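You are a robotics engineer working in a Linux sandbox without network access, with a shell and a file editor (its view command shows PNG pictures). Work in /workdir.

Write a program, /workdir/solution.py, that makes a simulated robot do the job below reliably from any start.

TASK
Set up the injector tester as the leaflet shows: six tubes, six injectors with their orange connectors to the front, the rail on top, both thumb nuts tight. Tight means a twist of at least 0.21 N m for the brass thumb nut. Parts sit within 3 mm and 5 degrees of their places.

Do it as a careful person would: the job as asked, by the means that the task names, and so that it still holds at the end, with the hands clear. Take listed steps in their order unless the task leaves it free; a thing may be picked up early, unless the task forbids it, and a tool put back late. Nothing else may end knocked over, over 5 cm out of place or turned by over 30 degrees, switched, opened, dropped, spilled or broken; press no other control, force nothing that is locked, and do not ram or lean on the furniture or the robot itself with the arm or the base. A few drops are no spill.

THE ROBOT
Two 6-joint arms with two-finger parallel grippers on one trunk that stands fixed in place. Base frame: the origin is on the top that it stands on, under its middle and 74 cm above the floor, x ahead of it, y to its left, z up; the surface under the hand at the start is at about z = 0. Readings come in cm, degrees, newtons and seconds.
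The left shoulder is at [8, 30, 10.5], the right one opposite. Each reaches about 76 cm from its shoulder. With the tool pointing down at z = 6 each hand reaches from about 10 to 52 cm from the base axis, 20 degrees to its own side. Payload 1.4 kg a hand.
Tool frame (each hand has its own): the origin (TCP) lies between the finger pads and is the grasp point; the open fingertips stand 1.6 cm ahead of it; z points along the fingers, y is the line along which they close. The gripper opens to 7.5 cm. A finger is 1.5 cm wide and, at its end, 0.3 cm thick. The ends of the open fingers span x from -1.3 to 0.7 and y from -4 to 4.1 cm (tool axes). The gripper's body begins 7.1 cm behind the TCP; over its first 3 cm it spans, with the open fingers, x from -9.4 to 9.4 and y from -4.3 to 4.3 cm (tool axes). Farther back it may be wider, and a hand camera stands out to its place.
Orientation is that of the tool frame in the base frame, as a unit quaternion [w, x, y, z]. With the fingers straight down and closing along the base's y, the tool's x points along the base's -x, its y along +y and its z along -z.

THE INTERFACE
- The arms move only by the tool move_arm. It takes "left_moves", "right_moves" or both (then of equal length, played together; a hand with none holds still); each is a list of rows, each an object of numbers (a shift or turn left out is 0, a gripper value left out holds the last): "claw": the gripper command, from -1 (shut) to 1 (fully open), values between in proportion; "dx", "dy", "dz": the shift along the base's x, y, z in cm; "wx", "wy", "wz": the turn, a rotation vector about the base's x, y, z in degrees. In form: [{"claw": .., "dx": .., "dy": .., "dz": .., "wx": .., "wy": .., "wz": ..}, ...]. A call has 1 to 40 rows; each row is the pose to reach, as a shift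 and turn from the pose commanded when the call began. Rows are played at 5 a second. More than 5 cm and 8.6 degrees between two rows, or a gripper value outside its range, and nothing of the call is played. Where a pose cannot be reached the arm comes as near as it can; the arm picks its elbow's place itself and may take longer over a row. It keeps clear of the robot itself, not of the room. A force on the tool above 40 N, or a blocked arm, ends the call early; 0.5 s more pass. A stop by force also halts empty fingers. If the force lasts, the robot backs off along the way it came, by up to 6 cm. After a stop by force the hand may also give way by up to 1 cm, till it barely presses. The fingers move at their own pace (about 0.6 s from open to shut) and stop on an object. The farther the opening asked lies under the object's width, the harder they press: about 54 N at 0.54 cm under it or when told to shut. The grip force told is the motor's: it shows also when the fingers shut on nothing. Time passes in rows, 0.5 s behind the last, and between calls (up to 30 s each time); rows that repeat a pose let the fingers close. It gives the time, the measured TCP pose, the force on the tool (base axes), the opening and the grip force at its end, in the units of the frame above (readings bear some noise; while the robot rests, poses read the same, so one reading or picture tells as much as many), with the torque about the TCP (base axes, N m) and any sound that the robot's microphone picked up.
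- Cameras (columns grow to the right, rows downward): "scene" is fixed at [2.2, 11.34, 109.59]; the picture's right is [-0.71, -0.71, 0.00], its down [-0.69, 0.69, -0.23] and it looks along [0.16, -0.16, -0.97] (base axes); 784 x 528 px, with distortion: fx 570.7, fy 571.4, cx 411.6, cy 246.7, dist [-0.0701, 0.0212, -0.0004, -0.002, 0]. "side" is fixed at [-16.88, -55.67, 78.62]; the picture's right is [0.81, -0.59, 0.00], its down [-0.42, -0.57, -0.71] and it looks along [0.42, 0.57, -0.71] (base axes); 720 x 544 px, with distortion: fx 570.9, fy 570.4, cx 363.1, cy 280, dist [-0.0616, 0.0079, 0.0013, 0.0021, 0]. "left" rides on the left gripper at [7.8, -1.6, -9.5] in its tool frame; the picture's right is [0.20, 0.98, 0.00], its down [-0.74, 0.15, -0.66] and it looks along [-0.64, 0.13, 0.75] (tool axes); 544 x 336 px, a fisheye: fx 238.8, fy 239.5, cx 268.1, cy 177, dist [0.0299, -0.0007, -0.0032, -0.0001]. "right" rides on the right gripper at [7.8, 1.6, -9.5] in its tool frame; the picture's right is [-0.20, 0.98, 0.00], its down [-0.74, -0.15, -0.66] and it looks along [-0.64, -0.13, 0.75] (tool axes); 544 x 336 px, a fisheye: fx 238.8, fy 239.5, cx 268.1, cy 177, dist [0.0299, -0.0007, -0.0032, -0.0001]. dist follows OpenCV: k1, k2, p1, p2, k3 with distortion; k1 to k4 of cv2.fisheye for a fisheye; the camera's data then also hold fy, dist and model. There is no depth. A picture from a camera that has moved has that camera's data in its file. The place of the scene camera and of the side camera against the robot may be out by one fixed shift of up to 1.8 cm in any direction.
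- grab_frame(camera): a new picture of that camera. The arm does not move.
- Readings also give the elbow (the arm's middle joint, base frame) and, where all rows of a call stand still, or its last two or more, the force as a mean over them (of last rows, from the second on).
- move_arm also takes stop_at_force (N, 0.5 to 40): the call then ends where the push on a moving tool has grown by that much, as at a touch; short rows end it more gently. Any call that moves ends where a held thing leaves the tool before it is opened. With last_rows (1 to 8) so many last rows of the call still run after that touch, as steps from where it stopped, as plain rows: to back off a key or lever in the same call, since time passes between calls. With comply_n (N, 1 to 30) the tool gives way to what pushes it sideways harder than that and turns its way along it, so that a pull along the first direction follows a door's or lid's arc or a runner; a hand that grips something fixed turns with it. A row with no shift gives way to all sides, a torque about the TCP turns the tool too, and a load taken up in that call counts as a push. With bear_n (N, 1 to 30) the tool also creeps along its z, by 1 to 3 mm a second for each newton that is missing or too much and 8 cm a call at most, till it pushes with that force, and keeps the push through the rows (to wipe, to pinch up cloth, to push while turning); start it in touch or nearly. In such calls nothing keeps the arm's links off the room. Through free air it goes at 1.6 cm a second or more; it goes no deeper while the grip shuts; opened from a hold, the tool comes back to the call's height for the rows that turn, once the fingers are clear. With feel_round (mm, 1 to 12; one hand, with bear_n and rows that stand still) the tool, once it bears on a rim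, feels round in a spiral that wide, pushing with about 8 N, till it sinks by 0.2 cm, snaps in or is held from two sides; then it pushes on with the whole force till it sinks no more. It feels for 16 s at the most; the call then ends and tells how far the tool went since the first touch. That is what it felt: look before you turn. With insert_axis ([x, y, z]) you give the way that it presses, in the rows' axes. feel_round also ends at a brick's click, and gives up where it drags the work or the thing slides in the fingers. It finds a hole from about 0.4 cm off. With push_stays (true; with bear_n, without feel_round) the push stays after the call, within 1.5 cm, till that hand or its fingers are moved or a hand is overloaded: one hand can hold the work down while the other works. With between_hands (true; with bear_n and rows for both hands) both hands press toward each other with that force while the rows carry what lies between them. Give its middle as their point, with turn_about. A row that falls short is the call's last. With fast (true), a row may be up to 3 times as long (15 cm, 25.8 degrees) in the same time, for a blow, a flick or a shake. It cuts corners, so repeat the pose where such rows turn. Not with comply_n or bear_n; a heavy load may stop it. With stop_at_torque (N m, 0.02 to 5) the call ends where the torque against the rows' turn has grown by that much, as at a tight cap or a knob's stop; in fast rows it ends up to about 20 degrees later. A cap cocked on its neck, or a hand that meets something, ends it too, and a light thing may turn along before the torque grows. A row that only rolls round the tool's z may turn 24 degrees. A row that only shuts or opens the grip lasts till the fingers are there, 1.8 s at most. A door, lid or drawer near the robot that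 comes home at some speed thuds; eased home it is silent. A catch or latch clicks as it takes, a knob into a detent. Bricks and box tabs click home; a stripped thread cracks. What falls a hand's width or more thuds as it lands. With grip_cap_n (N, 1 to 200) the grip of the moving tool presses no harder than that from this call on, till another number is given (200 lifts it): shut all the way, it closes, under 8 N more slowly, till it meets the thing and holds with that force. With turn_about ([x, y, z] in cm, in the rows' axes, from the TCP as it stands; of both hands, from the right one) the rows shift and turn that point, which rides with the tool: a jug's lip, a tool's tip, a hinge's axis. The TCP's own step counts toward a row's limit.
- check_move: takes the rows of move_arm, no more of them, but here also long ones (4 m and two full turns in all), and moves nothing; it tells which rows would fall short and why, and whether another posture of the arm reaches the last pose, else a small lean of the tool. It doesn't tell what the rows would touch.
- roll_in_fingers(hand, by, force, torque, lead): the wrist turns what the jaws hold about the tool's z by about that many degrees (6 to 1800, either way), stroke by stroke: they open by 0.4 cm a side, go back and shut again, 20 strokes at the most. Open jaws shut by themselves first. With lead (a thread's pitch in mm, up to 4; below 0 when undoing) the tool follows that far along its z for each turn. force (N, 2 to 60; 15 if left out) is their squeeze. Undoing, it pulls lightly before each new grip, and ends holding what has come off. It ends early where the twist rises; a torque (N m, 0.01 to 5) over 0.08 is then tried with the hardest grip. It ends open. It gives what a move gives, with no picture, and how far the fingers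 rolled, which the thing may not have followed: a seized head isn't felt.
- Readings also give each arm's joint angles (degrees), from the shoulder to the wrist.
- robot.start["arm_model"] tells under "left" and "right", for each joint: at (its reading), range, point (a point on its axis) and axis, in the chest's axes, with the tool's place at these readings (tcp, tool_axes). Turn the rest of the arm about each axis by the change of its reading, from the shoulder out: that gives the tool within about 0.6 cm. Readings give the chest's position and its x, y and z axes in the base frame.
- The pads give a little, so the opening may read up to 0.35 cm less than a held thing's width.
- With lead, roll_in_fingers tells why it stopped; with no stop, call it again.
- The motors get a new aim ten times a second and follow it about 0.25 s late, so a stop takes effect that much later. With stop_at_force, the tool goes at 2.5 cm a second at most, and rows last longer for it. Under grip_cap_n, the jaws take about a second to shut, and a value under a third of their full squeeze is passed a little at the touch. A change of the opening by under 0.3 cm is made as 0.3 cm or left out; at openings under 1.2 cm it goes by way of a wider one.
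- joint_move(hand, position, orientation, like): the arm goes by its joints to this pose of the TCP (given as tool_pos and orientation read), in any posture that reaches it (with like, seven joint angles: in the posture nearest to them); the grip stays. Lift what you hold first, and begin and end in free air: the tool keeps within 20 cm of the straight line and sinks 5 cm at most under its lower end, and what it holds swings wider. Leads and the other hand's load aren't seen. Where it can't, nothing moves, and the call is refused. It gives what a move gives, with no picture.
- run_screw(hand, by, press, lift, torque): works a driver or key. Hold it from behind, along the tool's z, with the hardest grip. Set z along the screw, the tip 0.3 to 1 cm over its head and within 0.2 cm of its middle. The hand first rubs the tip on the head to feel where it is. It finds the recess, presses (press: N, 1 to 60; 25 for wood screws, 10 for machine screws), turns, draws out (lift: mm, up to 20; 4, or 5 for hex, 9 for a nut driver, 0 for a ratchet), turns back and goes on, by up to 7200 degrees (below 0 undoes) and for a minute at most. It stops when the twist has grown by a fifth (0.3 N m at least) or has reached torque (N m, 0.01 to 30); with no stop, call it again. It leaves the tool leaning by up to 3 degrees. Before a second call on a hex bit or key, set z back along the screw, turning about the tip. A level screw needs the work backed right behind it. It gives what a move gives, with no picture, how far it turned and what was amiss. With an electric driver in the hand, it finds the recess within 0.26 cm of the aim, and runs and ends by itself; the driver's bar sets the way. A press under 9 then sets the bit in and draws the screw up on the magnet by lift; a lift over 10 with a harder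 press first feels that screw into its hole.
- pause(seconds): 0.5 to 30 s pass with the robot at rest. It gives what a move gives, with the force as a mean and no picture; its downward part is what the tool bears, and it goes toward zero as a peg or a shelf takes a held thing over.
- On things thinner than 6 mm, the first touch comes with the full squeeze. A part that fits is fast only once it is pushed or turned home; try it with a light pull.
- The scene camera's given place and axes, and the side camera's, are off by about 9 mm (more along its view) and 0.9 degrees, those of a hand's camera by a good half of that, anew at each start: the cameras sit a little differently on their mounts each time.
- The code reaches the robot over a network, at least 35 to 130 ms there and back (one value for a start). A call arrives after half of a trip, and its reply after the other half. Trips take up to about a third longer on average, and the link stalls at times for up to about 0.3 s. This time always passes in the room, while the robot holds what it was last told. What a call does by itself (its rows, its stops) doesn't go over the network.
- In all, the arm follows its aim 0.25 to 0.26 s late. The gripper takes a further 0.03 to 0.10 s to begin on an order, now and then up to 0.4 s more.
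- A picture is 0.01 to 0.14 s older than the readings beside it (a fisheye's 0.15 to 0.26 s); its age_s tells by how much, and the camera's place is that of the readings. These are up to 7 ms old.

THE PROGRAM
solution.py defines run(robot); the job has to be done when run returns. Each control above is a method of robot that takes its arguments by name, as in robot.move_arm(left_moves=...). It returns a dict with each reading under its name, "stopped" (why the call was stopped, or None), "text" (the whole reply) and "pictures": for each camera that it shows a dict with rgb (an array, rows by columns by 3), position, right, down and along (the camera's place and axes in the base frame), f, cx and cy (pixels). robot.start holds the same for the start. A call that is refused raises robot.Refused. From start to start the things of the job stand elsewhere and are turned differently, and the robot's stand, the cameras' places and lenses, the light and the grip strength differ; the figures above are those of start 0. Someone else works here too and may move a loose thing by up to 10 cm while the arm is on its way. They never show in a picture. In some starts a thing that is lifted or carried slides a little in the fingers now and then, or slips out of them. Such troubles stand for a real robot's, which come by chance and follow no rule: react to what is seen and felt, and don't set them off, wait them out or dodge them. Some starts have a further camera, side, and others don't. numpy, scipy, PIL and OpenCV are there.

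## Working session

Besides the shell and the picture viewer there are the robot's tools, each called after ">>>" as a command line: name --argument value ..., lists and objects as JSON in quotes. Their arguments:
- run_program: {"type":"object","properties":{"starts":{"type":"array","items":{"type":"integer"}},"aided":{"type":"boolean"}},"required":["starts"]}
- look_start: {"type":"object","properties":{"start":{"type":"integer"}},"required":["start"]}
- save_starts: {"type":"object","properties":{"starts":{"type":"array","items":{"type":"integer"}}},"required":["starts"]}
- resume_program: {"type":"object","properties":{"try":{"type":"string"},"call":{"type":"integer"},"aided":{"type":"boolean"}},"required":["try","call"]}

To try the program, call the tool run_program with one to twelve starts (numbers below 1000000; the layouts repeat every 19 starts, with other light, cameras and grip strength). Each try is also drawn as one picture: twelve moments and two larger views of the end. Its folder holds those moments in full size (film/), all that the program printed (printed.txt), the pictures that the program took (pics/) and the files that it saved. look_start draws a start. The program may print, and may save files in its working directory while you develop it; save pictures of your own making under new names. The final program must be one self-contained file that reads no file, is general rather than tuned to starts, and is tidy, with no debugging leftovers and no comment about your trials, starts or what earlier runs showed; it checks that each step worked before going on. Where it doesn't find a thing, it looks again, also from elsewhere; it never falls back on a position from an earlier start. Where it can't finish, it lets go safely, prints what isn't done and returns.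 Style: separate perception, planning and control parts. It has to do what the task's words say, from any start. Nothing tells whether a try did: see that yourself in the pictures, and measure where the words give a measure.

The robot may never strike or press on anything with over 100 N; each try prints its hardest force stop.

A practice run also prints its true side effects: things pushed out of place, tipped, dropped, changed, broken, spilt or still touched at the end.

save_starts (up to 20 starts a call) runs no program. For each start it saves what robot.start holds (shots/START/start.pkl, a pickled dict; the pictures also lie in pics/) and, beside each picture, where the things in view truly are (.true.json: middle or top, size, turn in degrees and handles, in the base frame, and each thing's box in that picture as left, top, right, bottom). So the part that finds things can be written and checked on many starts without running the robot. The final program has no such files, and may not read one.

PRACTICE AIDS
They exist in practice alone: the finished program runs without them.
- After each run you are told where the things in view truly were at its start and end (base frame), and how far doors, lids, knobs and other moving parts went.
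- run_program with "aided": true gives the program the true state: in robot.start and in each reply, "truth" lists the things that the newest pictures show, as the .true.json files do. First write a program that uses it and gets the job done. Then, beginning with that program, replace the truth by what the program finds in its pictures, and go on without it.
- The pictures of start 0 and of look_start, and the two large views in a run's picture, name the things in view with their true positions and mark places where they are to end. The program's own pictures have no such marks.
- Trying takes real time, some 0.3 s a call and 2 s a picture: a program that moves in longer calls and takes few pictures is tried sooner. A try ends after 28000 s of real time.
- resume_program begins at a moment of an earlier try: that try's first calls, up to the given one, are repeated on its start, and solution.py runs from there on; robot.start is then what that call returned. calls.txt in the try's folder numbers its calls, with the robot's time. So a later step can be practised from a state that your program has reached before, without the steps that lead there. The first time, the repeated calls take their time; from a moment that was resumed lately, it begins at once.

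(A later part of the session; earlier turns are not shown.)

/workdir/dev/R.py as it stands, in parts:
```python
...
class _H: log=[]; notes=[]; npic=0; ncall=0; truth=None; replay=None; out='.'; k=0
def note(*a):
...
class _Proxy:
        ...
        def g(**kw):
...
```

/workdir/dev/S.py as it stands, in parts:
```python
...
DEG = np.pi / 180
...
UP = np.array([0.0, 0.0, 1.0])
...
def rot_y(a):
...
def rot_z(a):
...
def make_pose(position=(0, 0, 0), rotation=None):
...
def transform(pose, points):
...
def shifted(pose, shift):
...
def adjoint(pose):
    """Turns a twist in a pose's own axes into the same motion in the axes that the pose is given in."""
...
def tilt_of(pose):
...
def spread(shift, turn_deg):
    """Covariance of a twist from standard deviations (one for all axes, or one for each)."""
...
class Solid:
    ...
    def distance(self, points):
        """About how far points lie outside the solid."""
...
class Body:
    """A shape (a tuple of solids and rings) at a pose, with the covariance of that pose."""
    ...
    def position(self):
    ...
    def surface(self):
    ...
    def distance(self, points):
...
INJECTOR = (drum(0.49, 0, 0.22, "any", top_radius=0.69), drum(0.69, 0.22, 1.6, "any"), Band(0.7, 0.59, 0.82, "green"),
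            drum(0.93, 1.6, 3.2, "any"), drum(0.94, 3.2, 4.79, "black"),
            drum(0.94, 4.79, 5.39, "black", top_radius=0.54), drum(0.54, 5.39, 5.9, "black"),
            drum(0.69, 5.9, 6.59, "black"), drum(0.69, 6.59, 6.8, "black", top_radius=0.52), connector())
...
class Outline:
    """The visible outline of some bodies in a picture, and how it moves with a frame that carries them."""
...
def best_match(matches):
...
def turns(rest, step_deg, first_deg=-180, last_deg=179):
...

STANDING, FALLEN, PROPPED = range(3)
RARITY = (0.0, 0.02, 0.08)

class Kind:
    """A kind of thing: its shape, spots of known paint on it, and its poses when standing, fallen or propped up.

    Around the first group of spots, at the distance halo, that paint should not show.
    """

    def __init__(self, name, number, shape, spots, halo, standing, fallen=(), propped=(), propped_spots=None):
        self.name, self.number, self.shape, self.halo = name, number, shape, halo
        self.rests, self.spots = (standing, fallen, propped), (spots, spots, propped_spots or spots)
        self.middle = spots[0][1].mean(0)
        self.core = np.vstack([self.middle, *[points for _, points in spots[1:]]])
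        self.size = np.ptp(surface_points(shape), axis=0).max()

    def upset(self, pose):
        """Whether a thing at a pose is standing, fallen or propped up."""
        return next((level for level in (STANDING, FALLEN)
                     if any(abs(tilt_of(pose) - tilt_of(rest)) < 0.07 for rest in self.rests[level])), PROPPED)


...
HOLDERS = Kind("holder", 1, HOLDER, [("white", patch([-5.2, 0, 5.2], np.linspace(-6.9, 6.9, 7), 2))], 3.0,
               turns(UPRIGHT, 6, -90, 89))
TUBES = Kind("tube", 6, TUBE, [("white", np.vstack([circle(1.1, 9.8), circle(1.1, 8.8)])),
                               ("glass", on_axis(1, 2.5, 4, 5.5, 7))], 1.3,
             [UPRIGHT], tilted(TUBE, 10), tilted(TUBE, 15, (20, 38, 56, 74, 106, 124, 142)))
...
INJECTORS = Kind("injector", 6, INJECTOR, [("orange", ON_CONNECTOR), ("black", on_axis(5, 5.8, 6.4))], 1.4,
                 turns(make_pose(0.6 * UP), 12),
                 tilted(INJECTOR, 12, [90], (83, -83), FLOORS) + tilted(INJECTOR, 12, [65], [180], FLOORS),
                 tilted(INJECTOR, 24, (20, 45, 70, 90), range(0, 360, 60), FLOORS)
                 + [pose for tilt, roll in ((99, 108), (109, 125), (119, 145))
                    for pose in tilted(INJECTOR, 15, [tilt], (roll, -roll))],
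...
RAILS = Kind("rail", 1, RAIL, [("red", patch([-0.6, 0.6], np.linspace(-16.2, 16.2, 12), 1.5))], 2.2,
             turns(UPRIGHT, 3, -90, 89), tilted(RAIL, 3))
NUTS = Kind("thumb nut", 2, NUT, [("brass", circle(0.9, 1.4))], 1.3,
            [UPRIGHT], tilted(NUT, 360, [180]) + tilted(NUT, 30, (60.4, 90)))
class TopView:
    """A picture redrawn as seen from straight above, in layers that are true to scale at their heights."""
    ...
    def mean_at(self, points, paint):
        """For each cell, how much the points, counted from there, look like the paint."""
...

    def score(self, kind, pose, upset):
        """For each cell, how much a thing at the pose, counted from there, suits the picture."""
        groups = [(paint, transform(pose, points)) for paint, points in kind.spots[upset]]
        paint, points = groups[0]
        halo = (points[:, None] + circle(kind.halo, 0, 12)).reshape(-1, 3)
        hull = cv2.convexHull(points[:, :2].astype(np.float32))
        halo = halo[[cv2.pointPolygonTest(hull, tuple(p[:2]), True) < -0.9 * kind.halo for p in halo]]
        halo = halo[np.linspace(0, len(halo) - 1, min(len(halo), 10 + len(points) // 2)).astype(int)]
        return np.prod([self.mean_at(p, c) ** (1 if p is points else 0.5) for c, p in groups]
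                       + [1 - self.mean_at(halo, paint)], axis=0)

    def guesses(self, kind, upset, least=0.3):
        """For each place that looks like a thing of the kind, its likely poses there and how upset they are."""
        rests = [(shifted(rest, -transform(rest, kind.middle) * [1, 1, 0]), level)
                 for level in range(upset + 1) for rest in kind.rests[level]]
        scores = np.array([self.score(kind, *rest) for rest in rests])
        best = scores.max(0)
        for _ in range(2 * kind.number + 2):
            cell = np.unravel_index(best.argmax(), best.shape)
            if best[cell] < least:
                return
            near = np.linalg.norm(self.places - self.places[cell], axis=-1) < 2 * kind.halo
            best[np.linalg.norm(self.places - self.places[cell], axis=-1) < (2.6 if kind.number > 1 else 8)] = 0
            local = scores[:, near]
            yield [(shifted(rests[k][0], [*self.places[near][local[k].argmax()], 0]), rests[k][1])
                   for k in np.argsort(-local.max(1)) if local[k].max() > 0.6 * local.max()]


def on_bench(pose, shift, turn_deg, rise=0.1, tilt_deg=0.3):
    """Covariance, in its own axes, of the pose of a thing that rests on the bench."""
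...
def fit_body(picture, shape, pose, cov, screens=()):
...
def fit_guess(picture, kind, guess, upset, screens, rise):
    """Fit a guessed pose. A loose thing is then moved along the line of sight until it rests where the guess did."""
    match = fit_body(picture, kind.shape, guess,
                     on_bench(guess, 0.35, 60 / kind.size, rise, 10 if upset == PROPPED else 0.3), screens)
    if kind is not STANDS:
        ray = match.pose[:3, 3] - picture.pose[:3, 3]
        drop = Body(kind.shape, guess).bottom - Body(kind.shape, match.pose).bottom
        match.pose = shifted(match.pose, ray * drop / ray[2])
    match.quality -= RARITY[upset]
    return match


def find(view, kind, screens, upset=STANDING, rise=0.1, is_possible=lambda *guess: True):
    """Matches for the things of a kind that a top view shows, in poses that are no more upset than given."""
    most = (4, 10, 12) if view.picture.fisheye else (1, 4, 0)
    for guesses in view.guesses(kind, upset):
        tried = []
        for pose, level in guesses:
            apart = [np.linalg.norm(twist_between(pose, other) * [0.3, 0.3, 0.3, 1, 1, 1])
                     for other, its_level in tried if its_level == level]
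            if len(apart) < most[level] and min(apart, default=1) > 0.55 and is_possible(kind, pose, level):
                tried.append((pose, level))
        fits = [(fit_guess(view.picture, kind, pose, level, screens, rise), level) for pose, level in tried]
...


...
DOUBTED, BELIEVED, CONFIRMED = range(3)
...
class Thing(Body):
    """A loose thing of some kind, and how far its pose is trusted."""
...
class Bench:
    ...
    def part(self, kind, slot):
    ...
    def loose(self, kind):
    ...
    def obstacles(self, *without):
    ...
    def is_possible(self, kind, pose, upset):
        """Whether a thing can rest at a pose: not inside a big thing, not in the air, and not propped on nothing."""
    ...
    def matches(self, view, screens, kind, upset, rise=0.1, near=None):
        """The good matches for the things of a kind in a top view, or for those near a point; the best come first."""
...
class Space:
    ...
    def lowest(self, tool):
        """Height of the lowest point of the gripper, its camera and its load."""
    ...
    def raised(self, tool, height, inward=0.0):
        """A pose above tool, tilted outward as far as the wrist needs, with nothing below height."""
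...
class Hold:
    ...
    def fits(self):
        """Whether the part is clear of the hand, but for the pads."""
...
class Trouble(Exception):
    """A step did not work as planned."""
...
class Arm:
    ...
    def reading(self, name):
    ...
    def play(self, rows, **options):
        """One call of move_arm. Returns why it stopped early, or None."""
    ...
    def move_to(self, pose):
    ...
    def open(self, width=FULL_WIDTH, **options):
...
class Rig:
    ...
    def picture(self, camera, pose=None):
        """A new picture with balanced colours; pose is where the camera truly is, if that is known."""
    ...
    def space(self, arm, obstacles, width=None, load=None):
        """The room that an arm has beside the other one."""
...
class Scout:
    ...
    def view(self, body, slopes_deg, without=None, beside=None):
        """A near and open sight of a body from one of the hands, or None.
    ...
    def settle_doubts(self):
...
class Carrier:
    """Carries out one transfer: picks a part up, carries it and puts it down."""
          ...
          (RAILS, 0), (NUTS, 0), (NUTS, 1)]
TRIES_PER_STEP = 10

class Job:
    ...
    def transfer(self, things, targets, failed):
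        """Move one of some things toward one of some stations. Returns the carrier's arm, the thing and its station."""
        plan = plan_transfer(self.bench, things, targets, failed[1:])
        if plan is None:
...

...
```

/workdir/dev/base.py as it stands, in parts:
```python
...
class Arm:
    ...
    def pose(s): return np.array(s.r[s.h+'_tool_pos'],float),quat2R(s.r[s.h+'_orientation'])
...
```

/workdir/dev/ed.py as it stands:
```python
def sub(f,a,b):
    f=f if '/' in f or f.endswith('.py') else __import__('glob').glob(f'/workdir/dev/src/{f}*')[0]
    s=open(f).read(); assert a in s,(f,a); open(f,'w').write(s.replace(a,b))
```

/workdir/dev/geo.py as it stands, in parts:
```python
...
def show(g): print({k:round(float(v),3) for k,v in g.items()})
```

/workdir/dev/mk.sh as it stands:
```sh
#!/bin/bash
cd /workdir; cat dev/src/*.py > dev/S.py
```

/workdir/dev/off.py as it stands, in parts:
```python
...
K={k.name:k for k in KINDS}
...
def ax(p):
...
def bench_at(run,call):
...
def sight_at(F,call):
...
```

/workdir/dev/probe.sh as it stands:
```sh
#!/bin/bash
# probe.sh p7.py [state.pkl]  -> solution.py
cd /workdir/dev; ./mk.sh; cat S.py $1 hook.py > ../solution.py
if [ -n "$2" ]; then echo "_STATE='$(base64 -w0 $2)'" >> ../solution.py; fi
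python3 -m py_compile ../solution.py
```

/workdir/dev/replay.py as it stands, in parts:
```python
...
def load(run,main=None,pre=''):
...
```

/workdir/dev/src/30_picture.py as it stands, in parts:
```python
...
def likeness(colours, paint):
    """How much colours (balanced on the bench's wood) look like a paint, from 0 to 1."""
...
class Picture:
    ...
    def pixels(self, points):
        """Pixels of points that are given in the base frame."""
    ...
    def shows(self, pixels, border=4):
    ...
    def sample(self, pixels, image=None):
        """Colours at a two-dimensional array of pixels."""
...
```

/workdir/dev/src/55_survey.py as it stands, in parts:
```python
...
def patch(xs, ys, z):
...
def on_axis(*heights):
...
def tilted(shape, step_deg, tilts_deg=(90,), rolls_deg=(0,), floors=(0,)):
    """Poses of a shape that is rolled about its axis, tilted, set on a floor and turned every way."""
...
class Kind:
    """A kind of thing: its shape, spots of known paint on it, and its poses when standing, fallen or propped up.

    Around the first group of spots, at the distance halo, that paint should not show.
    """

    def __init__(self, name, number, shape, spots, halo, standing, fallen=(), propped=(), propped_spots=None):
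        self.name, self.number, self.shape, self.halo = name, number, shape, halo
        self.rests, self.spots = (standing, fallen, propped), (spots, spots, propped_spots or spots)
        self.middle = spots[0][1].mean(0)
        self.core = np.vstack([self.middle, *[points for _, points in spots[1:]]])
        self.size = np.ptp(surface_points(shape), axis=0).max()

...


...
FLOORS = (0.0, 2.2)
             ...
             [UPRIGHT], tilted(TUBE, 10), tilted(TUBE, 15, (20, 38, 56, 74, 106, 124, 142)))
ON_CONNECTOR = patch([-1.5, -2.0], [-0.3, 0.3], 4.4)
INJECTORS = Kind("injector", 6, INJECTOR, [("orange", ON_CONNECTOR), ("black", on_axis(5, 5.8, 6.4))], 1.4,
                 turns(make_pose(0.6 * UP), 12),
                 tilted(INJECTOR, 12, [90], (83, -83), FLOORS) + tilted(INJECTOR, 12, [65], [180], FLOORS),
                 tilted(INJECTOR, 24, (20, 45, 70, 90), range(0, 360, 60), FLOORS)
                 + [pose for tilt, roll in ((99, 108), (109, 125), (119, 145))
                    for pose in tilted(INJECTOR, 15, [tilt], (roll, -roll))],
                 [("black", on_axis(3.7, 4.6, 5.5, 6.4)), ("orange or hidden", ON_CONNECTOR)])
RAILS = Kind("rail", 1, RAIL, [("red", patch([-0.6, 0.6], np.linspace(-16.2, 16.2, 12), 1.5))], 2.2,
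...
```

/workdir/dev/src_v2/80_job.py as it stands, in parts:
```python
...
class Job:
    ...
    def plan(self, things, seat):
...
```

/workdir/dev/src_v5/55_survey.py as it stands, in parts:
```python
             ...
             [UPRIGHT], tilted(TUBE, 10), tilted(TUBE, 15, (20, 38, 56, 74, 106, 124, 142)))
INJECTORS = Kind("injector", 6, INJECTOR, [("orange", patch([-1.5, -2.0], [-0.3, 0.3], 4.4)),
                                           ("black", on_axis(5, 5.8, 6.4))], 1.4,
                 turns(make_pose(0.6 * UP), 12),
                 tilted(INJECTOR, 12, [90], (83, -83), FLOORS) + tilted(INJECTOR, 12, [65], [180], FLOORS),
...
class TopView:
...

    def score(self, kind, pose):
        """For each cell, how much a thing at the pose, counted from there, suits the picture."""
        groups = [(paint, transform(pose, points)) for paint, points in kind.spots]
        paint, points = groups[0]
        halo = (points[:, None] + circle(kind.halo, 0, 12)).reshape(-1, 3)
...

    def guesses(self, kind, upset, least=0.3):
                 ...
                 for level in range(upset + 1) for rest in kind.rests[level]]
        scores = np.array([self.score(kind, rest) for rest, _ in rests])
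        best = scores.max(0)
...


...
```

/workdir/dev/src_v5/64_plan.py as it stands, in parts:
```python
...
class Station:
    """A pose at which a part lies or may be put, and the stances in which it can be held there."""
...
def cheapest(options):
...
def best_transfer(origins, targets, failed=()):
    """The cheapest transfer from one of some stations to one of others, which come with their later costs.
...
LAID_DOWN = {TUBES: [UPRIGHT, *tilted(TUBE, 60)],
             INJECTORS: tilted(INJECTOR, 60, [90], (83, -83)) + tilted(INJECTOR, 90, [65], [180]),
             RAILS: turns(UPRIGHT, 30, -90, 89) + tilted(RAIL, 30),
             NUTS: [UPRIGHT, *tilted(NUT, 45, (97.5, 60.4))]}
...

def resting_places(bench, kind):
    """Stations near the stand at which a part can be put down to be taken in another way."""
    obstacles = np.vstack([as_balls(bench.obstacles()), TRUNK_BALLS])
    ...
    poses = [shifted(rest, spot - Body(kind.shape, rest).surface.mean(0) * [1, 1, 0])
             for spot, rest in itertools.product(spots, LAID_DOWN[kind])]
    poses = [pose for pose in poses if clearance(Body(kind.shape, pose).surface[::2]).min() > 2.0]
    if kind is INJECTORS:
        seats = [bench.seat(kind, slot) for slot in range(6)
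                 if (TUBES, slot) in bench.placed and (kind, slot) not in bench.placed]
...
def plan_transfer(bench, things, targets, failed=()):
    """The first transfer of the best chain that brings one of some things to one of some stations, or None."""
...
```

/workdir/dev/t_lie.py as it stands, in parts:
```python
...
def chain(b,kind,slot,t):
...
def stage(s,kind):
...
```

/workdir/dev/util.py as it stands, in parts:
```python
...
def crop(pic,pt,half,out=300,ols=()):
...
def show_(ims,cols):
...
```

```bash
cd /workdir/dev; cat > t_lean2.py <<'E'
from off import *
ims=[];R={}
for run,calls,c,tilt,h0 in (('022_start40',(477,489),(24.7,-29.7,1.8),98,164),('022_start42',(450,453),(26.4,-25.7,1.9),121,120),('022_start56',(464,462),(20.6,-14.4,1.8),112,-150)):
    L,F=fits(run);c=np.array(c);b=bench_at(run,calls[0]);b.things=[t for t in b.things if not(t.kind is INJECTORS and np.linalg.norm(t.surface.mean(0)-c)<2.5)]
    SS=[sight_at(F,call) for call in calls];best=[]
    for h in range(h0-60,h0+61,15):
        for roll in (-150,-110,110,150):
            p=make_pose(rotation=rot_z(h*DEG)@rot_y(tilt*DEG)@rot_z(roll*DEG));p=shifted(p,c-transform(p,[-.75,0,3.4]))
            m=fit_body(SS[0].picture,INJECTOR,p,spread(.25,np.array([5,5,12])),SS[0].screens+b.obstacles());best.append(m)
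    m=best_match(best)
    for s in SS:
        n=fit_body(s.picture,INJECTOR,m.pose,spread(.15,np.array([2,2,8])),s.screens+b.obstacles())
        print(run,round(n.quality,2),round(n.share,2),ax(n.pose),round(Body(INJECTOR,n.pose).bottom,2),b.is_possible(INJECTORS,n.pose,PROPPED),[t.position.round(1) for t in b.loose(HOLDERS)])
        ims.append(crop(s.picture,c,5,300,[Outline(s.picture,[Body(INJECTOR,n.pose)],s.screens+b.obstacles(),np.eye(4))]))
    R[run]=n.pose
pickle.dump(R,open('lean.pkl','wb'))
show_(ims[::2]+ims[1::2],3)
E
python3 t_lean2.py| sed 's/np.float64//g;s/array//g;s/  */ /g'
```

```text
022_start40 0.86 1.0 [ 27.6 -30.6 3.1 164. 99. 150. ] 0.05 True [([ 31.6, -36.6, 0. ])]
022_start40 0.87 1.0 [ 27.6 -30.7 3.1 164. 99. 150. ] 0.08 True [([ 31.6, -36.6, 0. ])]
022_start42 0.45 0.25 [ 26.6 -29. 3.5 55. 128. -136. ] -1.13 True [([ 27.7, -34.7, -0. ])]
022_start42 0.12 0.27 [ 26.8 -29. 3.6 52. 126. -130. ] -0.85 True [([ 27.7, -34.7, -0. ])]
022_start56 0.79 1.0 [ 23.2 -14. 4.1 -171. 111. 180. ] 0.4 True [([23.5, -5.9, 0.2])]
022_start56 0.83 1.0 [ 23.2 -14. 4.1 -171. 111. 180. ] 0.39 True [([23.5, -5.9, 0.2])]
```

View /workdir/v/a.png

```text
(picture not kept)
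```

```bash
cd /workdir/dev; cp src_v5/55_survey.py src/; python3 - <<'E'
from ed import sub
sub('55','''    Around the first group of spots, at the distance halo, that paint should not show.
    """

    def __init__(self, name, number, shape, spots, halo, standing, fallen=(), propped=()):
        self.name, self.number, self.shape, self.spots, self.halo = name, number, shape, spots, halo
        self.rests = standing, fallen, propped
''','''    Around the first group of spots, at the distance halo, that paint should not show.
    The back spots are those that a near view shows when the thing lies on its front.
    """

    def __init__(self, name, number, shape, spots, halo, standing, fallen=(), propped=(), back_spots=None):
        self.name, self.number, self.shape, self.spots, self.halo = name, number, shape, spots, halo
        self.rests, self.back_spots = (standing, fallen, propped), back_spots or spots
''')
sub('55','''INJECTORS = Kind("injector", 6, INJECTOR, [("orange", patch([-1.5, -2.0], [-0.3, 0.3], 4.4)),
                                           ("black", on_axis(5, 5.8, 6.4))], 1.4,
''','''ON_CONNECTOR = patch([-1.5, -2.0], [-0.3, 0.3], 4.4)
INJECTORS = Kind("injector", 6, INJECTOR, [("orange", ON_CONNECTOR), ("black", on_axis(5, 5.8, 6.4))], 1.4,
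''')
sub('55','''tilted(INJECTOR, 12, [65], [180], FLOORS),
                 tilted(INJECTOR, 24, (20, 45, 70, 90, 115), range(0, 360, 60), FLOORS))
''','''tilted(INJECTOR, 12, [65], [180], FLOORS)
                 + tilted(INJECTOR, 12, (98, 112, 121), [180]),
                 tilted(INJECTOR, 24, (20, 45, 70, 90, 115), range(0, 360, 60), FLOORS),
                 [("black", on_axis(3.7, 4.6, 5.5, 6.4)), ("orange or hidden", ON_CONNECTOR)])
''')
sub('55','''        groups = [(paint, transform(pose, points)) for paint, points in kind.spots]
''','''        spots = kind.back_spots if self.picture.fisheye and pose[2, 0] > 0.8 else kind.spots
        groups = [(paint, transform(pose, points)) for paint, points in spots]
''')
E
./mk.sh; python3 t_lean.py | sed 's/np.float64//g;s/array//g;s/  */ /g'
```

```text
022_start40 477 5 [((0.81), (1.0), ([ 27.7, -30.5, 3. , 165. , 98. , 180. ])), ((0.81), (1.0), ([ 27.7, -30.5, 3. , 165. , 98. , 180. ])), ((0.81), (1.0), ([ 27.7, -30.5, 3. , 165. , 98. , 180. ])), ((0.68), (1.0), ([ 28.3, -30.2, 2.1, 163. , 102. , -46. ]))] 20
022_start40 489 6 [((0.66), (1.0), ([ 28. , -30.4, 2.7, 162. , 103. , -118. ])), ((0.52), (1.0), ([ 28. , -29.6, 0.8, 169. , 86. , -59. ])), ((0.66), (1.0), ([ 28. , -30.4, 2.7, 162. , 103. , -117. ])), ((0.86), (1.0), ([ 27.7, -30.5, 3. , 166. , 98. , -180. ])), ((0.31), (1.0), ([ 28.6, -29.1, 0.5, -172. , 65. , 180. ])), ((0.7), (1.0), ([ 28.4, -30. , 1.9, 163. , 101. , -58. ]))] 22
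022_start42 450 2 [((0.36), (1.0), ([ 24.5, -30.2, 3.1, 92. , 107. , 123. ])), ((0.31), (1.0), ([ 24.4, -30.2, 3.1, 91. , 107. , 123. ]))] 20
022_start42 453 4 [((0.31), (1.0), ([ 26.2, -29.9, 0.9, 106. , 90. , 83. ]))] 24
022_start56 464 3 [((0.3), (1.0), ([ 20. , -9.4, 0.9, -71. , 90. , 83. ]))] 23
022_start56 462 3 [((0.31), (1.0), ([ 17.2, -11.9, 3. , -39. , 108. , 119. ]))] 19
```

```bash
cd /workdir/dev; uptime; cat > t_lean3.py <<'E'
from off import *
R=pickle.load(open('lean.pkl','rb'))
for run,calls,c in (('022_start42',(450,453),(26.4,-25.7,1.9)),('022_start56',(464,462),(20.6,-14.4,1.8))):
    L,F=fits(run);c=np.array(c);b=bench_at(run,calls[0])
    for call in calls:
        s=sight_at(F,call);v=TopView(s.picture,c[:2]-9,c[:2]+9)
        rests=[shifted(r,-transform(r,INJECTORS.middle)*[1,1,0]) for r in INJECTORS.rests[1][-90:]]
        sc=np.array([v.score(INJECTORS,r) for r in rests])*(np.linalg.norm(v.places-c[:2],axis=-1)<2.5);k=np.unravel_index(sc.argmax(),sc.shape)
        p=shifted(rests[k[0]],[*v.places[k[1:]],0]);m=fit_guess(s.picture,INJECTORS,p,1,s.screens,.1)
        print(run,sc.max().round(2),ax(p),b.is_possible(INJECTORS,p,1),round(m.quality,2),ax(m.pose),[round(float(v.mean_at(transform(rests[k[0]],pts),pa)[k[1:]]),2) for pa,pts in INJECTORS.back_spots])
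        print('   ',[(ax(g[0][0])[[0,1,3,4,5]].tolist(),len(g)) for g in v.guesses(INJECTORS,PROPPED) if np.linalg.norm(transform(g[0][0],INJECTORS.middle)[:2]-c[:2])<4])
E
python3 t_lean3.py| sed 's/np.float64//g;s/array//g;s/  */ /g'
```

```text
 02:40:52 up 18:40,  0 users,  load average: 0.26, 0.34, 0.25
022_start42 0.77 [ 27.6 -23.6 3. -96. 98. 180. ] False 0.21 [ 27.5 -22.9 3. -93. 98. -180. ] [1.0, 0.85]
 [([24.2, -25.1, -60.0, 45.0, 120.0], 323), ([22.5, -27.6, 12.0, 90.0, 83.0], 198), ([21.5, -27.2, -12.0, 90.0, -120.0], 102)]
022_start42 0.55 [ 26.8 -29.9 3. 120. 98. 180. ] True 0.24 [ 27. -30. 3. 121. 98. -180.] [0.99, 0.45]
 [([27.7, -25.5, -132.0, 45.0, 180.0], 456), ([31.3, -26.5, -180.0, 45.0, -120.0], 282), ([30.9, -26.2, -180.0, 45.0, -120.0], 384), ([28.7, -26.6, -156.0, 45.0, 180.0], 436)]
022_start56 0.68 [ 22.4 -10. 3. -120. 98. 180. ] True 0.22 [ 22.1 -10.8 3. -117. 98. 180. ] [1.0, 0.62]
 [([19.9, -9.2, -72.0, 90.0, 83.0], 232), ([18.7, -9.1, -84.0, 115.0, 120.0], 140), ([19.7, -10.0, -108.0, 115.0, -120.0], 88)]
022_start56 0.68 [ 22.1 -10. 3. -120. 98. 180. ] True 0.19 [ 21.7 -10.7 3. -110. 98. -180. ] [0.88, 0.67]
 [([17.1, -9.8, -84.0, 90.0, -83.0], 251), ([18.7, -9.1, -84.0, 115.0, 120.0], 167), ([19.9, -9.2, -72.0, 90.0, 83.0], 92)]
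```

```bash
cd /workdir/dev; python3 - <<'E'
from ed import sub
sub('55','''[("black", on_axis(3.7, 4.6, 5.5, 6.4)), ("orange or hidden", ON_CONNECTOR)])''','''[("black", on_axis(3.7, 4.6, 5.5, 6.5)), ("steel", on_axis(1.2, 2.4)),
                  ("orange or hidden", ON_CONNECTOR)])''')
E
./mk.sh; python3 t_lean3.py| sed 's/np.float64//g;s/array//g;s/  */ /g'; python3 - <<'E'
from off import *
R=pickle.load(open('lean.pkl','rb'))
for run,call in (('022_start56',464),('022_start56',462),('022_start40',477)):
    L,F=fits(run);s=sight_at(F,call);c=s.picture.sample(s.picture.pixels(transform(R[run],np.vstack([on_axis(1.2,2.4,3.7,4.6,5.5,6.5),ON_CONNECTOR])))[None])[0]
    print(c[:2].round(2).tolist(),likeness(c[:2],'steel'),likeness(c[:6],'black'),likeness(c[6:],'orange or hidden'))
E
```

```text
022_start42 0.61 [ 23.5 -26.2 4.3 -24. 121. 180. ] False 0.26 [ 23.8 -25.6 4.3 -31. 121. -180. ] [1.0, 1.0, 1.0]
 [([24.2, -25.1, -60.0, 45.0, 120.0], 248), ([22.5, -27.6, 12.0, 90.0, 83.0], 74), ([22.5, -24.0, 36.0, 115.0, 180.0], 50), ([25.3, -32.0, 84.0, 45.0, 180.0], 227)]
022_start42 0.4 [ 24.5 -30.4 3. 96. 98. 180. ] True 0.32 [ 24.7 -30.7 3. 98. 98. -180. ] [0.93, 1.0, 0.38]
 [([28.7, -27.0, -156.0, 45.0, 180.0], 451), ([31.3, -26.5, -180.0, 45.0, -120.0], 241), ([30.9, -26.2, -180.0, 45.0, -120.0], 351), ([28.7, -26.6, -156.0, 45.0, 180.0], 393), ([28.4, -23.8, 156.0, 115.0, 180.0], 74)]
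022_start56 0.68 [ 22.4 -10. 3. -120. 98. 180. ] True 0.22 [ 22.1 -10.8 3. -117. 98. 180. ] [1.0, 1.0, 0.62]
 [([19.7, -10.0, -108.0, 115.0, -120.0], 203), ([18.7, -9.1, -84.0, 115.0, 120.0], 119)]
022_start56 0.68 [ 22.1 -10. 3. -120. 98. 180. ] True 0.19 [ 21.7 -10.7 3. -110. 98. -180. ] [0.88, 1.0, 0.67]
 [([17.1, -9.8, -84.0, 90.0, -83.0], 220), ([18.7, -9.1, -84.0, 115.0, 120.0], 136), ([19.0, -9.3, -60.0, 90.0, 83.0], 81)]
[[0.30000001192092896, 0.2800000011920929, 0.27000001072883606], [0.4300000071525574, 0.41999998688697815, 0.4000000059604645]] [0.493 1.   ] [0.922 0.197 1.    1.    0.945 1.   ] [0.6  0.38 0.6  1.  ]
[[0.3100000023841858, 0.28999999165534973, 0.2800000011920929], [0.4300000071525574, 0.41999998688697815, 0.4099999964237213]] [0.555 1.   ] [0.877 0.162 1.    1.    0.916 1.   ] [0.6   0.357 0.6   1.   ]
[[0.5299999713897705, 0.5199999809265137, 0.47999998927116394], [0.8899999856948853, 0.8600000143051147, 0.800000011920929]] [1. 1.] [0.    0.    0.723 1.    0.891 0.729] [0.6   0.492 0.6   0.499]
```

```bash
cd /workdir/dev; python3 - <<'E'
from ed import sub
sub('55','''STANDING, FALLEN, PROPPED = range(3)
RARITY = (0.0, 0.02, 0.08)''','''STANDING, FALLEN, FACE_DOWN, PROPPED = range(4)
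RARITY = (0.0, 0.02, 0.04, 0.08)''')
sub('55','''    """A kind of thing: its shape, spots of known paint on it, and its poses when standing, fallen or propped up.

    Around the first group of spots, at the distance halo, that paint should not show.
    The back spots are those that a near view shows when the thing lies on its front.
    """

    def __init__(self, name, number, shape, spots, halo, standing, fallen=(), propped=(), back_spots=None):
        self.name, self.number, self.shape, self.spots, self.halo = name, number, shape, spots, halo
        self.rests, self.back_spots = (standing, fallen, propped), back_spots or spots
''','''    """A kind of thing: its shape, spots of known paint on it, and the poses in which it rests, by how upset it is.

    Around the first group of spots, at the distance halo, that paint should not show.
    Of a thing that lies face down, only the back spots show.
    """

    def __init__(self, name, number, shape, spots, halo, standing, fallen=(), propped=(), face_down=(), back_spots=()):
        self.name, self.number, self.shape, self.spots, self.halo = name, number, shape, spots, halo
        self.rests, self.back_spots = (standing, fallen, face_down, propped), back_spots
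''')
sub('55','''        """Whether a thing at a pose is standing, fallen or propped up."""
        return next((level for level in (STANDING, FALLEN)
''','''        """How upset a thing is at a pose."""
        return next((level for level in range(PROPPED)
''')
sub('55','''FLOORS)
                 + tilted(INJECTOR, 12, (98, 112, 121), [180]),
                 tilted(INJECTOR, 24, (20, 45, 70, 90, 115), range(0, 360, 60), FLOORS),
''','''FLOORS),
                 tilted(INJECTOR, 24, (20, 45, 70, 90, 115), range(0, 360, 60), FLOORS),
                 tilted(INJECTOR, 12, (98, 112, 121), [180]),
''')
sub('55','''    def score(self, kind, pose):''','''    def score(self, kind, pose, upset):''')
sub('55',"self.picture.fisheye and pose[2, 0] > 0.8 else","upset == FACE_DOWN else")
sub('55',"[self.score(kind, rest) for rest, _ in rests]","[self.score(kind, *rest) for rest in rests]")
sub('55',"(4, 10, 12) if view.picture.fisheye else (1, 4, 0)","(4, 10, 14, 12) if view.picture.fisheye else (1, 4, 0, 0)")
sub('55','''    match = fit_body(picture, kind.shape, guess,
                     on_bench(guess, 0.35, 60 / kind.size, rise, 10 if upset == PROPPED else 0.3), screens)
''','''    pivot = adjoint(make_pose(kind.middle * UP))
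    cov = on_bench(guess, 0.35, 60 / kind.size, rise, (0.3, 0.3, 5, 10)[upset])
    match = fit_body(picture, kind.shape, guess, pivot @ cov @ pivot.T, screens)
''')
E
./mk.sh; python3 t_lean.py| sed 's/np.float64//g;s/array//g;s/  */ /g'
```

```text
022_start40 477 4 [((0.82), (1.0), ([ 27.6, -30.6, 3.1, 164. , 100. , 179. ])), ((0.61), (1.0), ([ 28.3, -30.1, 1.8, 164. , 100. , -46. ]))] 6
022_start40 489 4 [((0.86), (1.0), ([ 27.7, -30.6, 3.1, 164. , 100. , 180. ])), ((0.86), (1.0), ([ 27.7, -30.6, 3.1, 164. , 100. , 180. ])), ((0.67), (1.0), ([ 28.4, -29.8, 1.6, 165. , 98. , -58. ]))] 8
022_start42 450 2 [((0.31), (1.0), ([ 24.7, -30.1, 2.9, 96. , 104. , 124. ])), ((0.38), (1.0), ([ 26.1, -28.8, 4.3, 109. , 122. , -180. ]))] 18
022_start42 453 3 [((0.29), (1.0), ([ 24.5, -30.4, 2.7, 54. , 65. , -180. ])), ((0.26), (1.0), ([ 24.1, -26.5, 0.9, 24. , 90. , 83. ])), ((0.38), (1.0), ([ 23.1, -28.4, 4.6, 74. , 126. , -180. ]))] 19
022_start56 464 4 [((0.76), (1.0), ([ 23.8, -14.1, 3.7, -170. , 112. , 179. ]))] 14
022_start56 462 3 [((0.67), (1.0), ([ 23.4, -14. , 4.1, -167. , 117. , -179. ]))] 14
```

```bash
cd /workdir/dev; cat > t_face.py <<'E'
from t_lie import *
rng=np.random.default_rng(0)
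for s in map(int,sys.argv[2:]):
    b,own=stage(s,INJECTORS);h=b.loose(HOLDERS)[0];res=[];t0=time.time()
    while len(res)<5:
        r=INJECTORS.rests[FACE_DOWN][rng.integers(90)];p=shifted(r,h.position+rng.normal(size=3)*[7,7,0]);B=Body(INJECTOR,p)
        if min(o.distance(B.surface).min() for o in b.obstacles())<-.05 or B.surface[:,0].min()<13 or h.distance(B.surface).min()>(.1 if tilt_of(p)<1.8 else 4): continue
        t=Thing(INJECTORS,p);b.things.append(t);res.append((round(tilt_of(p)/DEG),*chain(b,INJECTORS,3,t)));b.things.remove(t)
    print(s,' '.join(','.join(map(str,r)) for r in res),f'{time.time()-t0:.0f}s',flush=True)
E
(timeout 560 python3 t_face.py i 0 2 4 6 8 18 > o1 &  timeout 560 python3 t_face.py i 1 3 5 9 13 14 > o2; wait); cat o1 o2
```

```text
0 121,NONE 121,r2:65,r0:25,l0:7 112,r1:56,r0:26,l0:6 112,r2:75,r0:26,l0:6 112,r1:55,r0:25,l0:7 309s
1 121,r2:68,r0:25,l0:7 98,r2:79,r0:25,l0:6 112,r1:52,r0:25,l0:7 112,NONE 112,r0:49,r0:25,l0:6 322s
```

```bash
cd /workdir/dev; sed 's/\*chain(b,INJECTORS,3,t)/*t.surface.mean(0)[:2].round().astype(int),(lambda o:sum(1 for h in holds_of(INJECTORS) if o.stance(h)))(Station(b,INJECTORS,p,t))/' t_face.py > t_face2.py; (timeout 280 python3 t_face2.py i 0 2 4  > o1 &  timeout 280 python3 t_face2.py i 1 3 5 > o2; wait); cat o1 o2
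```

```text
0 121,17,-41,3 121,20,-40,28 112,24,-43,85 112,17,-36,2 112,25,-44,97 9s
2 121,39,-46,10 121,39,-44,14 112,30,-48,33 112,41,-29,53 112,40,-30,21 3s
4 112,39,-42,41 121,21,-25,4 121,38,-32,16 112,30,-43,29 121,38,-32,49 3s
1 121,24,-37,20 98,23,-27,6 112,30,-39,78 112,24,-32,6 112,31,-40,93 8s
3 121,27,-30,25 121,27,-27,20 112,19,-31,26 112,28,-13,11 112,31,-27,53 4s
5 121,17,-28,1 121,34,-36,20 121,34,-36,45 112,14,-42,33 112,35,-41,25 3s
```

```bash
cd /workdir/dev; python3 - <<'E'
from ed import sub
sub('64','''def resting_places(bench, kind):
''','''def resting_places(bench, kind, rests=None):
''')
sub('64',"itertools.product(spots, LAID_DOWN[kind])","itertools.product(spots, rests or LAID_DOWN[kind])")
sub('64','''    if kind is INJECTORS:
        seats =''','''    if kind is INJECTORS and not rests:
        seats =''')
s=open('src/64_plan.py').read()
s+='''def plan_clearing(bench, things, failed=()):
    """A transfer that takes one of some fallen things, much as it lies, to where there is more room, or None."""
    plans = []
    for thing in things:
        rests = turns(shifted(thing.pose, -thing.bottom * UP), 60)
        if thing.kind.upset(thing.pose) != STANDING:
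            targets = dict.fromkeys(resting_places(bench, thing.kind, rests), 0.0)
            plans.append(best_transfer([Station(bench, thing.kind, thing.pose, thing)], targets, failed))
    return cheapest(plans)


'''
open('src/64_plan.py','w').write(s)
sub('90',"plan = plan_transfer(self.bench, things, targets, failed[1:])","plan = plan_transfer(self.bench, things, targets, failed[1:]) or plan_clearing(self.bench, things, failed[1:])")
sub('90',"TRIES_PER_STEP = 10","TRIES_PER_STEP = 14")
E
./mk.sh; cat > t_reg.py <<'E'
# regression of near-view detection on logged 'examine' views with truth
from off import *
import sys,re,ast
for run in sys.argv[1:]:
    N=open(f'../runs/{run}/notes.txt').read().split('\n');L=None;out=[];seen=[]
    for l in N:
        m=re.match(r'\[(\d+)\] examine (injector|tube|thumb nut|rail) .*(\(\[.*\))$',l)
        if not m: continue
        c,yaw,tilt,_=ast.literal_eval(m[3]);c=np.array(c);k=K[m[2]];call=int(m[1])
        if tilt<10 or any(np.linalg.norm(c-x)<1 for x in seen): continue
        seen.append(c)
        if L is None: L,F=fits(run)
        b=bench_at(run,call);b.things=[t for t in b.things if t.kind is not k or k is INJECTORS];s=sight_at(F,call)
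        if not s.picture.shows(s.picture.pixels(c)): continue
        M=[x for x in b.matches(TopView(s.picture,c[:2]-k.size-3,c[:2]+k.size+3),s.screens,k,PROPPED) if np.linalg.norm(Body(k.shape,x.pose).surface.mean(0)-c)<2.5]
        out.append(f"{k.name[:2]}{tilt}:"+(f"{tilt_of(M[0].pose)/DEG:.0f}/{M[0].quality:.2f}" if M else '--'))
    print(run,*out,flush=True)
E
(timeout 570 python3 t_reg.py $(cd ../runs; ls -d 022_*) > o1 &  timeout 570 python3 t_reg.py $(cd ../runs; ls -d 020_*) > o2; wait); cat o1 o2
```

```text
022_start39
022_start40 in98:104/0.69
022_start41 in57:126/0.81
020_start0 tu90:-- tu90:90/0.85 tu90:90/0.91 tu90:90/0.91 in90:--
020_start1 in90:90/0.69
020_start10 tu90:-- in90:90/0.71
020_start11 tu90:90/0.84 tu90:90/0.97
020_start12 tu90:90/0.90 in90:90/0.71
020_start2 tu90:90/0.78
020_start4 tu90:90/0.75 tu90:90/0.78
020_start5 tu90:-- tu90:90/0.78 tu90:90/0.88 in90:90/0.71
020_start6 tu90:90/0.96 tu90:-- tu90:90/0.88 in65:65/0.83
020_start7 in90:90/0.80
020_start8 tu90:90/0.84
020_start9 tu90:90/0.91 tu90:90/0.86 in90:90/0.85 in65:65/0.91Traceback (most recent call last):
  File "/workdir/dev/t_reg.py", line 13, in <module>
    b=bench_at(run,call);b.things=[t for t in b.things if t.kind is not k or k is INJECTORS];s=sight_at(F,call)
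                                                                                               ~~~~~~~~^^^^^^^^
  File "/workdir/dev/off.py", line 15, in sight_at
    f=[f for f in F if f['call']==call][-1];p,_,s=fitpic(f);g=[x for x in s if len(x.shape)==8]
      ~~~~~~~~~~~~~~~~~~~~~~~~~~~~~~~~~^^^^
IndexError: list index out of range
```

```bash
cd /workdir/dev; sed -i "s/^        b=bench_at(run,call);b.things/        call=max(f['call'] for f in F if f['call']<=call);b=bench_at(run,call);b.things/" t_reg.py; mkdir -p ../old; cat src_v5/*.py > ../old/S.py; cp off.py world.py util.py t_reg.py ../old/; (timeout 570 python3 t_reg.py $(cd ../runs; ls -d 022_*) > o1 2>&1 &  (cd ../old; timeout 570 python3 t_reg.py $(cd ../runs; ls -d 020_* 022_*) > ../dev/o2 2>&1); wait); cat o1 | tr '\n' '|'; echo; echo OLD; cat o2 | tr '\n' '|'
```

```text
022_start39|022_start40 in98:104/0.69|022_start41 in57:126/0.81|022_start42 in122:-- in90:90/0.84|022_start44|022_start45 in90:90/0.75 in90:90/0.86|022_start46 in57:58/0.84 in90:90/0.71 ra90:90/0.95|022_start47 in90:90/0.87 in90:--|022_start49|022_start51|022_start52 tu90:90/0.82 in90:-- in90:-- in90:-- in90:90/0.67|022_start56 in112:--|
OLD
020_start0 tu90:-- tu90:90/0.84 tu90:90/0.91 tu90:90/0.90 in90:--|020_start1 in90:90/0.67|020_start10 tu90:-- in90:90/0.70|020_start11 tu90:90/0.78 tu90:90/0.95|020_start12 tu90:90/0.90 in90:90/0.71|020_start2 tu90:90/0.82|020_start4 tu90:90/0.75 tu90:90/0.78|020_start5 tu90:-- tu90:90/0.78 tu90:90/0.87 in90:90/0.70|020_start6 tu90:90/0.95 tu90:90/0.75 tu90:90/0.89 in65:65/0.70|020_start7 in90:90/0.81|020_start8 tu90:90/0.76|020_start9 tu90:90/0.91 tu90:90/0.85 in90:90/0.81 in65:65/0.91|022_start39|022_start40 in98:--|022_start41 in57:55/0.62|022_start42 in122:-- in90:90/0.83|022_start44|022_start45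 in90:90/0.73 in90:90/0.84|022_start46 in57:71/0.66 in90:90/0.71 ra90:90/0.95|022_start47 in90:90/0.86 in90:--|022_start49|022_start51|022_start52 tu90:90/0.81 in90:-- in90:90/0.63 in90:-- in90:90/0.66|022_start56 in112:--|
```

```bash
cd /workdir/dev; rm -rf ../old; cat > p15.py <<'E'

def setup(job):
    rng=np.random.default_rng(int(abs(job.rig.arms['left'].reading('tool_pos').sum())*1000))
    todo={TUBES:int(rng.random()<.4),INJECTORS:int(rng.random()<.6),NUTS:2};left=[6];side=[rng.random()<.6]
    ap=Carrier.approach
    def approach(self,stations):
        if todo.get(self.kind) and left[0] and tilt_of(self.plan.origin.part.pose)<.1:
            left[0]-=self.kind is NUTS; a=self.arm; h=rng.uniform(1,6.5)+4*(self.kind is NUTS)
            way=job.rig.space(a,[],load=a.load).raised(a.tool,job.rig.space(a,[],load=a.load).lowest(a.tool)+h)
            if self.kind is INJECTORS: way=shifted(way,rot_z(rng.uniform(0,7))@[.9,0,1])
            a.move_to(way); a.play([{'dz':1.0,'dx':rng.normal()*.3,'dy':rng.normal()*.3,'wx':rng.uniform(-5,5),'wy':-5,'claw':2*(a.width+.7)/7.5-1}]*3); a.play([{'dz':1.5}]); a.open(0)
            job.rig.picture('scene'); fell=[(t['centre'],t['yaw'],t['tilt']) for t in _H.truth if t['tilt']>8 and self.kind.name[-4:] in t['name']]; note('DROPPED',self.kind.name,h,fell)
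            todo[self.kind]-=bool(fell) or self.kind is not NUTS
            raise Trouble('injected drop')
        return ap(self,stations)
    Carrier.approach=approach
    tf=job.transfer
    def transfer(things,targets,failed):
        if things[0].kind is RAILS and side[0]:
            side[0]=False;b=job.bench;home=things[0].pose
            t=tf(things,[s for s in resting_places(b,RAILS) if tilt_of(s.part.pose)>1],[])[1];t.trust=DOUBTED;job.scout.settle_doubts()
            sg=rng.choice([1,-1]);note('SIDE',sg)
            tf(b.loose(RAILS),[Station(b,RAILS,home@make_pose([-sg*1.3,0,1.27],rot_y(sg*np.pi/2)))],[]);b.things=[t for t in b.things if t.kind is not RAILS]
            raise Trouble('injected side')
        return tf(things,targets,failed)
    job.transfer=transfer
    globals()['TRIES_PER_STEP']=18
E
timeout 570 python3 t_plan.py 2>&1 | tail -20 | cut -c1-200
```

```text
(no output)
```

```bash
cd /workdir/dev; head -20 t_plan.py; (timeout 500 python3 t_plan.py 13 5 > o1 2>&1 &  timeout 500 python3 t_plan.py 18 3 > o2 2>&1; wait); cat o1 o2 | cut -c1-400; ./probe.sh p15.py
```

```text
from world import *
import sys
def ds(p):
    g=GRIPS[p.hold.kind].index(p.hold.grip);h,t=hd(p.in_part)
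    return f"{p.hold.hand[0]}{'' if not g else 'g%d'%g}:{t}"+(f'h{h}' if p.hold.kind in(INJECTORS,RAILS) and h else '')+f'/{p.pick.cost:.0f}+{p.target.stance(p.hold).cost:.0f}'
def solve(b,k,slot,out,only=None):
    for leg in range(5):
        seat=Station(b,k,b.seat(k,slot),plays=(0.7,))
        things=only or b.occupants(k,seat.part.pose) or [t for t in b.loose(k) if b.is_in_stand(t.pose)] or b.loose(k)
        p=plan_transfer(b,things,[seat])
        if p is None: out.append(k.name[:3]+' NONE');b.things.remove(things[0]);break
        out.append(ds(p))
        if p.target is seat: b.things.remove(p.origin.thing);break
        p.origin.thing.pose=p.target.stance(p.hold).tool@inverse(p.in_part);out[-1]+='>(%d,%d,%d|%d)'%(*p.origin.thing.position,yaw_of(p.origin.thing.pose)/DEG)
    b.put(k,slot)
if __name__=='__main__':
  for s in map(int,sys.argv[1:]):
    b=world(s);out=[];t0=time.time()
    for k,slot in PLACES:
        if slot==0: out.append('|')
13 | l:7/1+2 r:7/2+2 l:15/1+2 l:23/1+2 l:23/1+1 l:23/5+2 | rg1:30h20/2+2 rg1:15h60/2+3 r:23h10/2+2 r:15h10/2+2 rg1:23h20/2+2 rg1:15h60/2+2 | l:30h110/1+2 | r:30/1+2 r:30/1+3 20s
5 | l:8/1+3 l:38/1+2 l:15/1+2 l:30/1+1 l:23/1+1 lg2:23/6+2 | r:45h10/3+3 r:52h-10/3+3 r:22h10/2+2 r:15/2+2 r:15h10/2+2 r:15h10/2+2 | r:30h70/2+2 | l:30/2+2 r:23/1+3 17s
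18 | l:38/1+2 l:38/1+2 l:23/1+3 l:30/1+2 l:15/1+3 l:22/1+3 | l:45h10/2+3 l:52h-10/2+3 l:15/2+2 l:15/1+2 l:15/2+2 l:15/1+2 | l:37h30/3+3 | l:30/1+2 l:22/1+3 14s
3 | l:7/1+2 l:38/1+2 l:15/1+2 l:22/1+2 l:15/1+2 l:23/1+2 | lg1:15h-60/2+2 rg1:30h-10/2+2 lg1:23h-50/2+1 rg1:22h40/2+2 lg1:30h-60/2+1 lg1:37h-80/2+1 | l:30h-60/1+2 | l:30/2+2 r:23/1+3 17s
```

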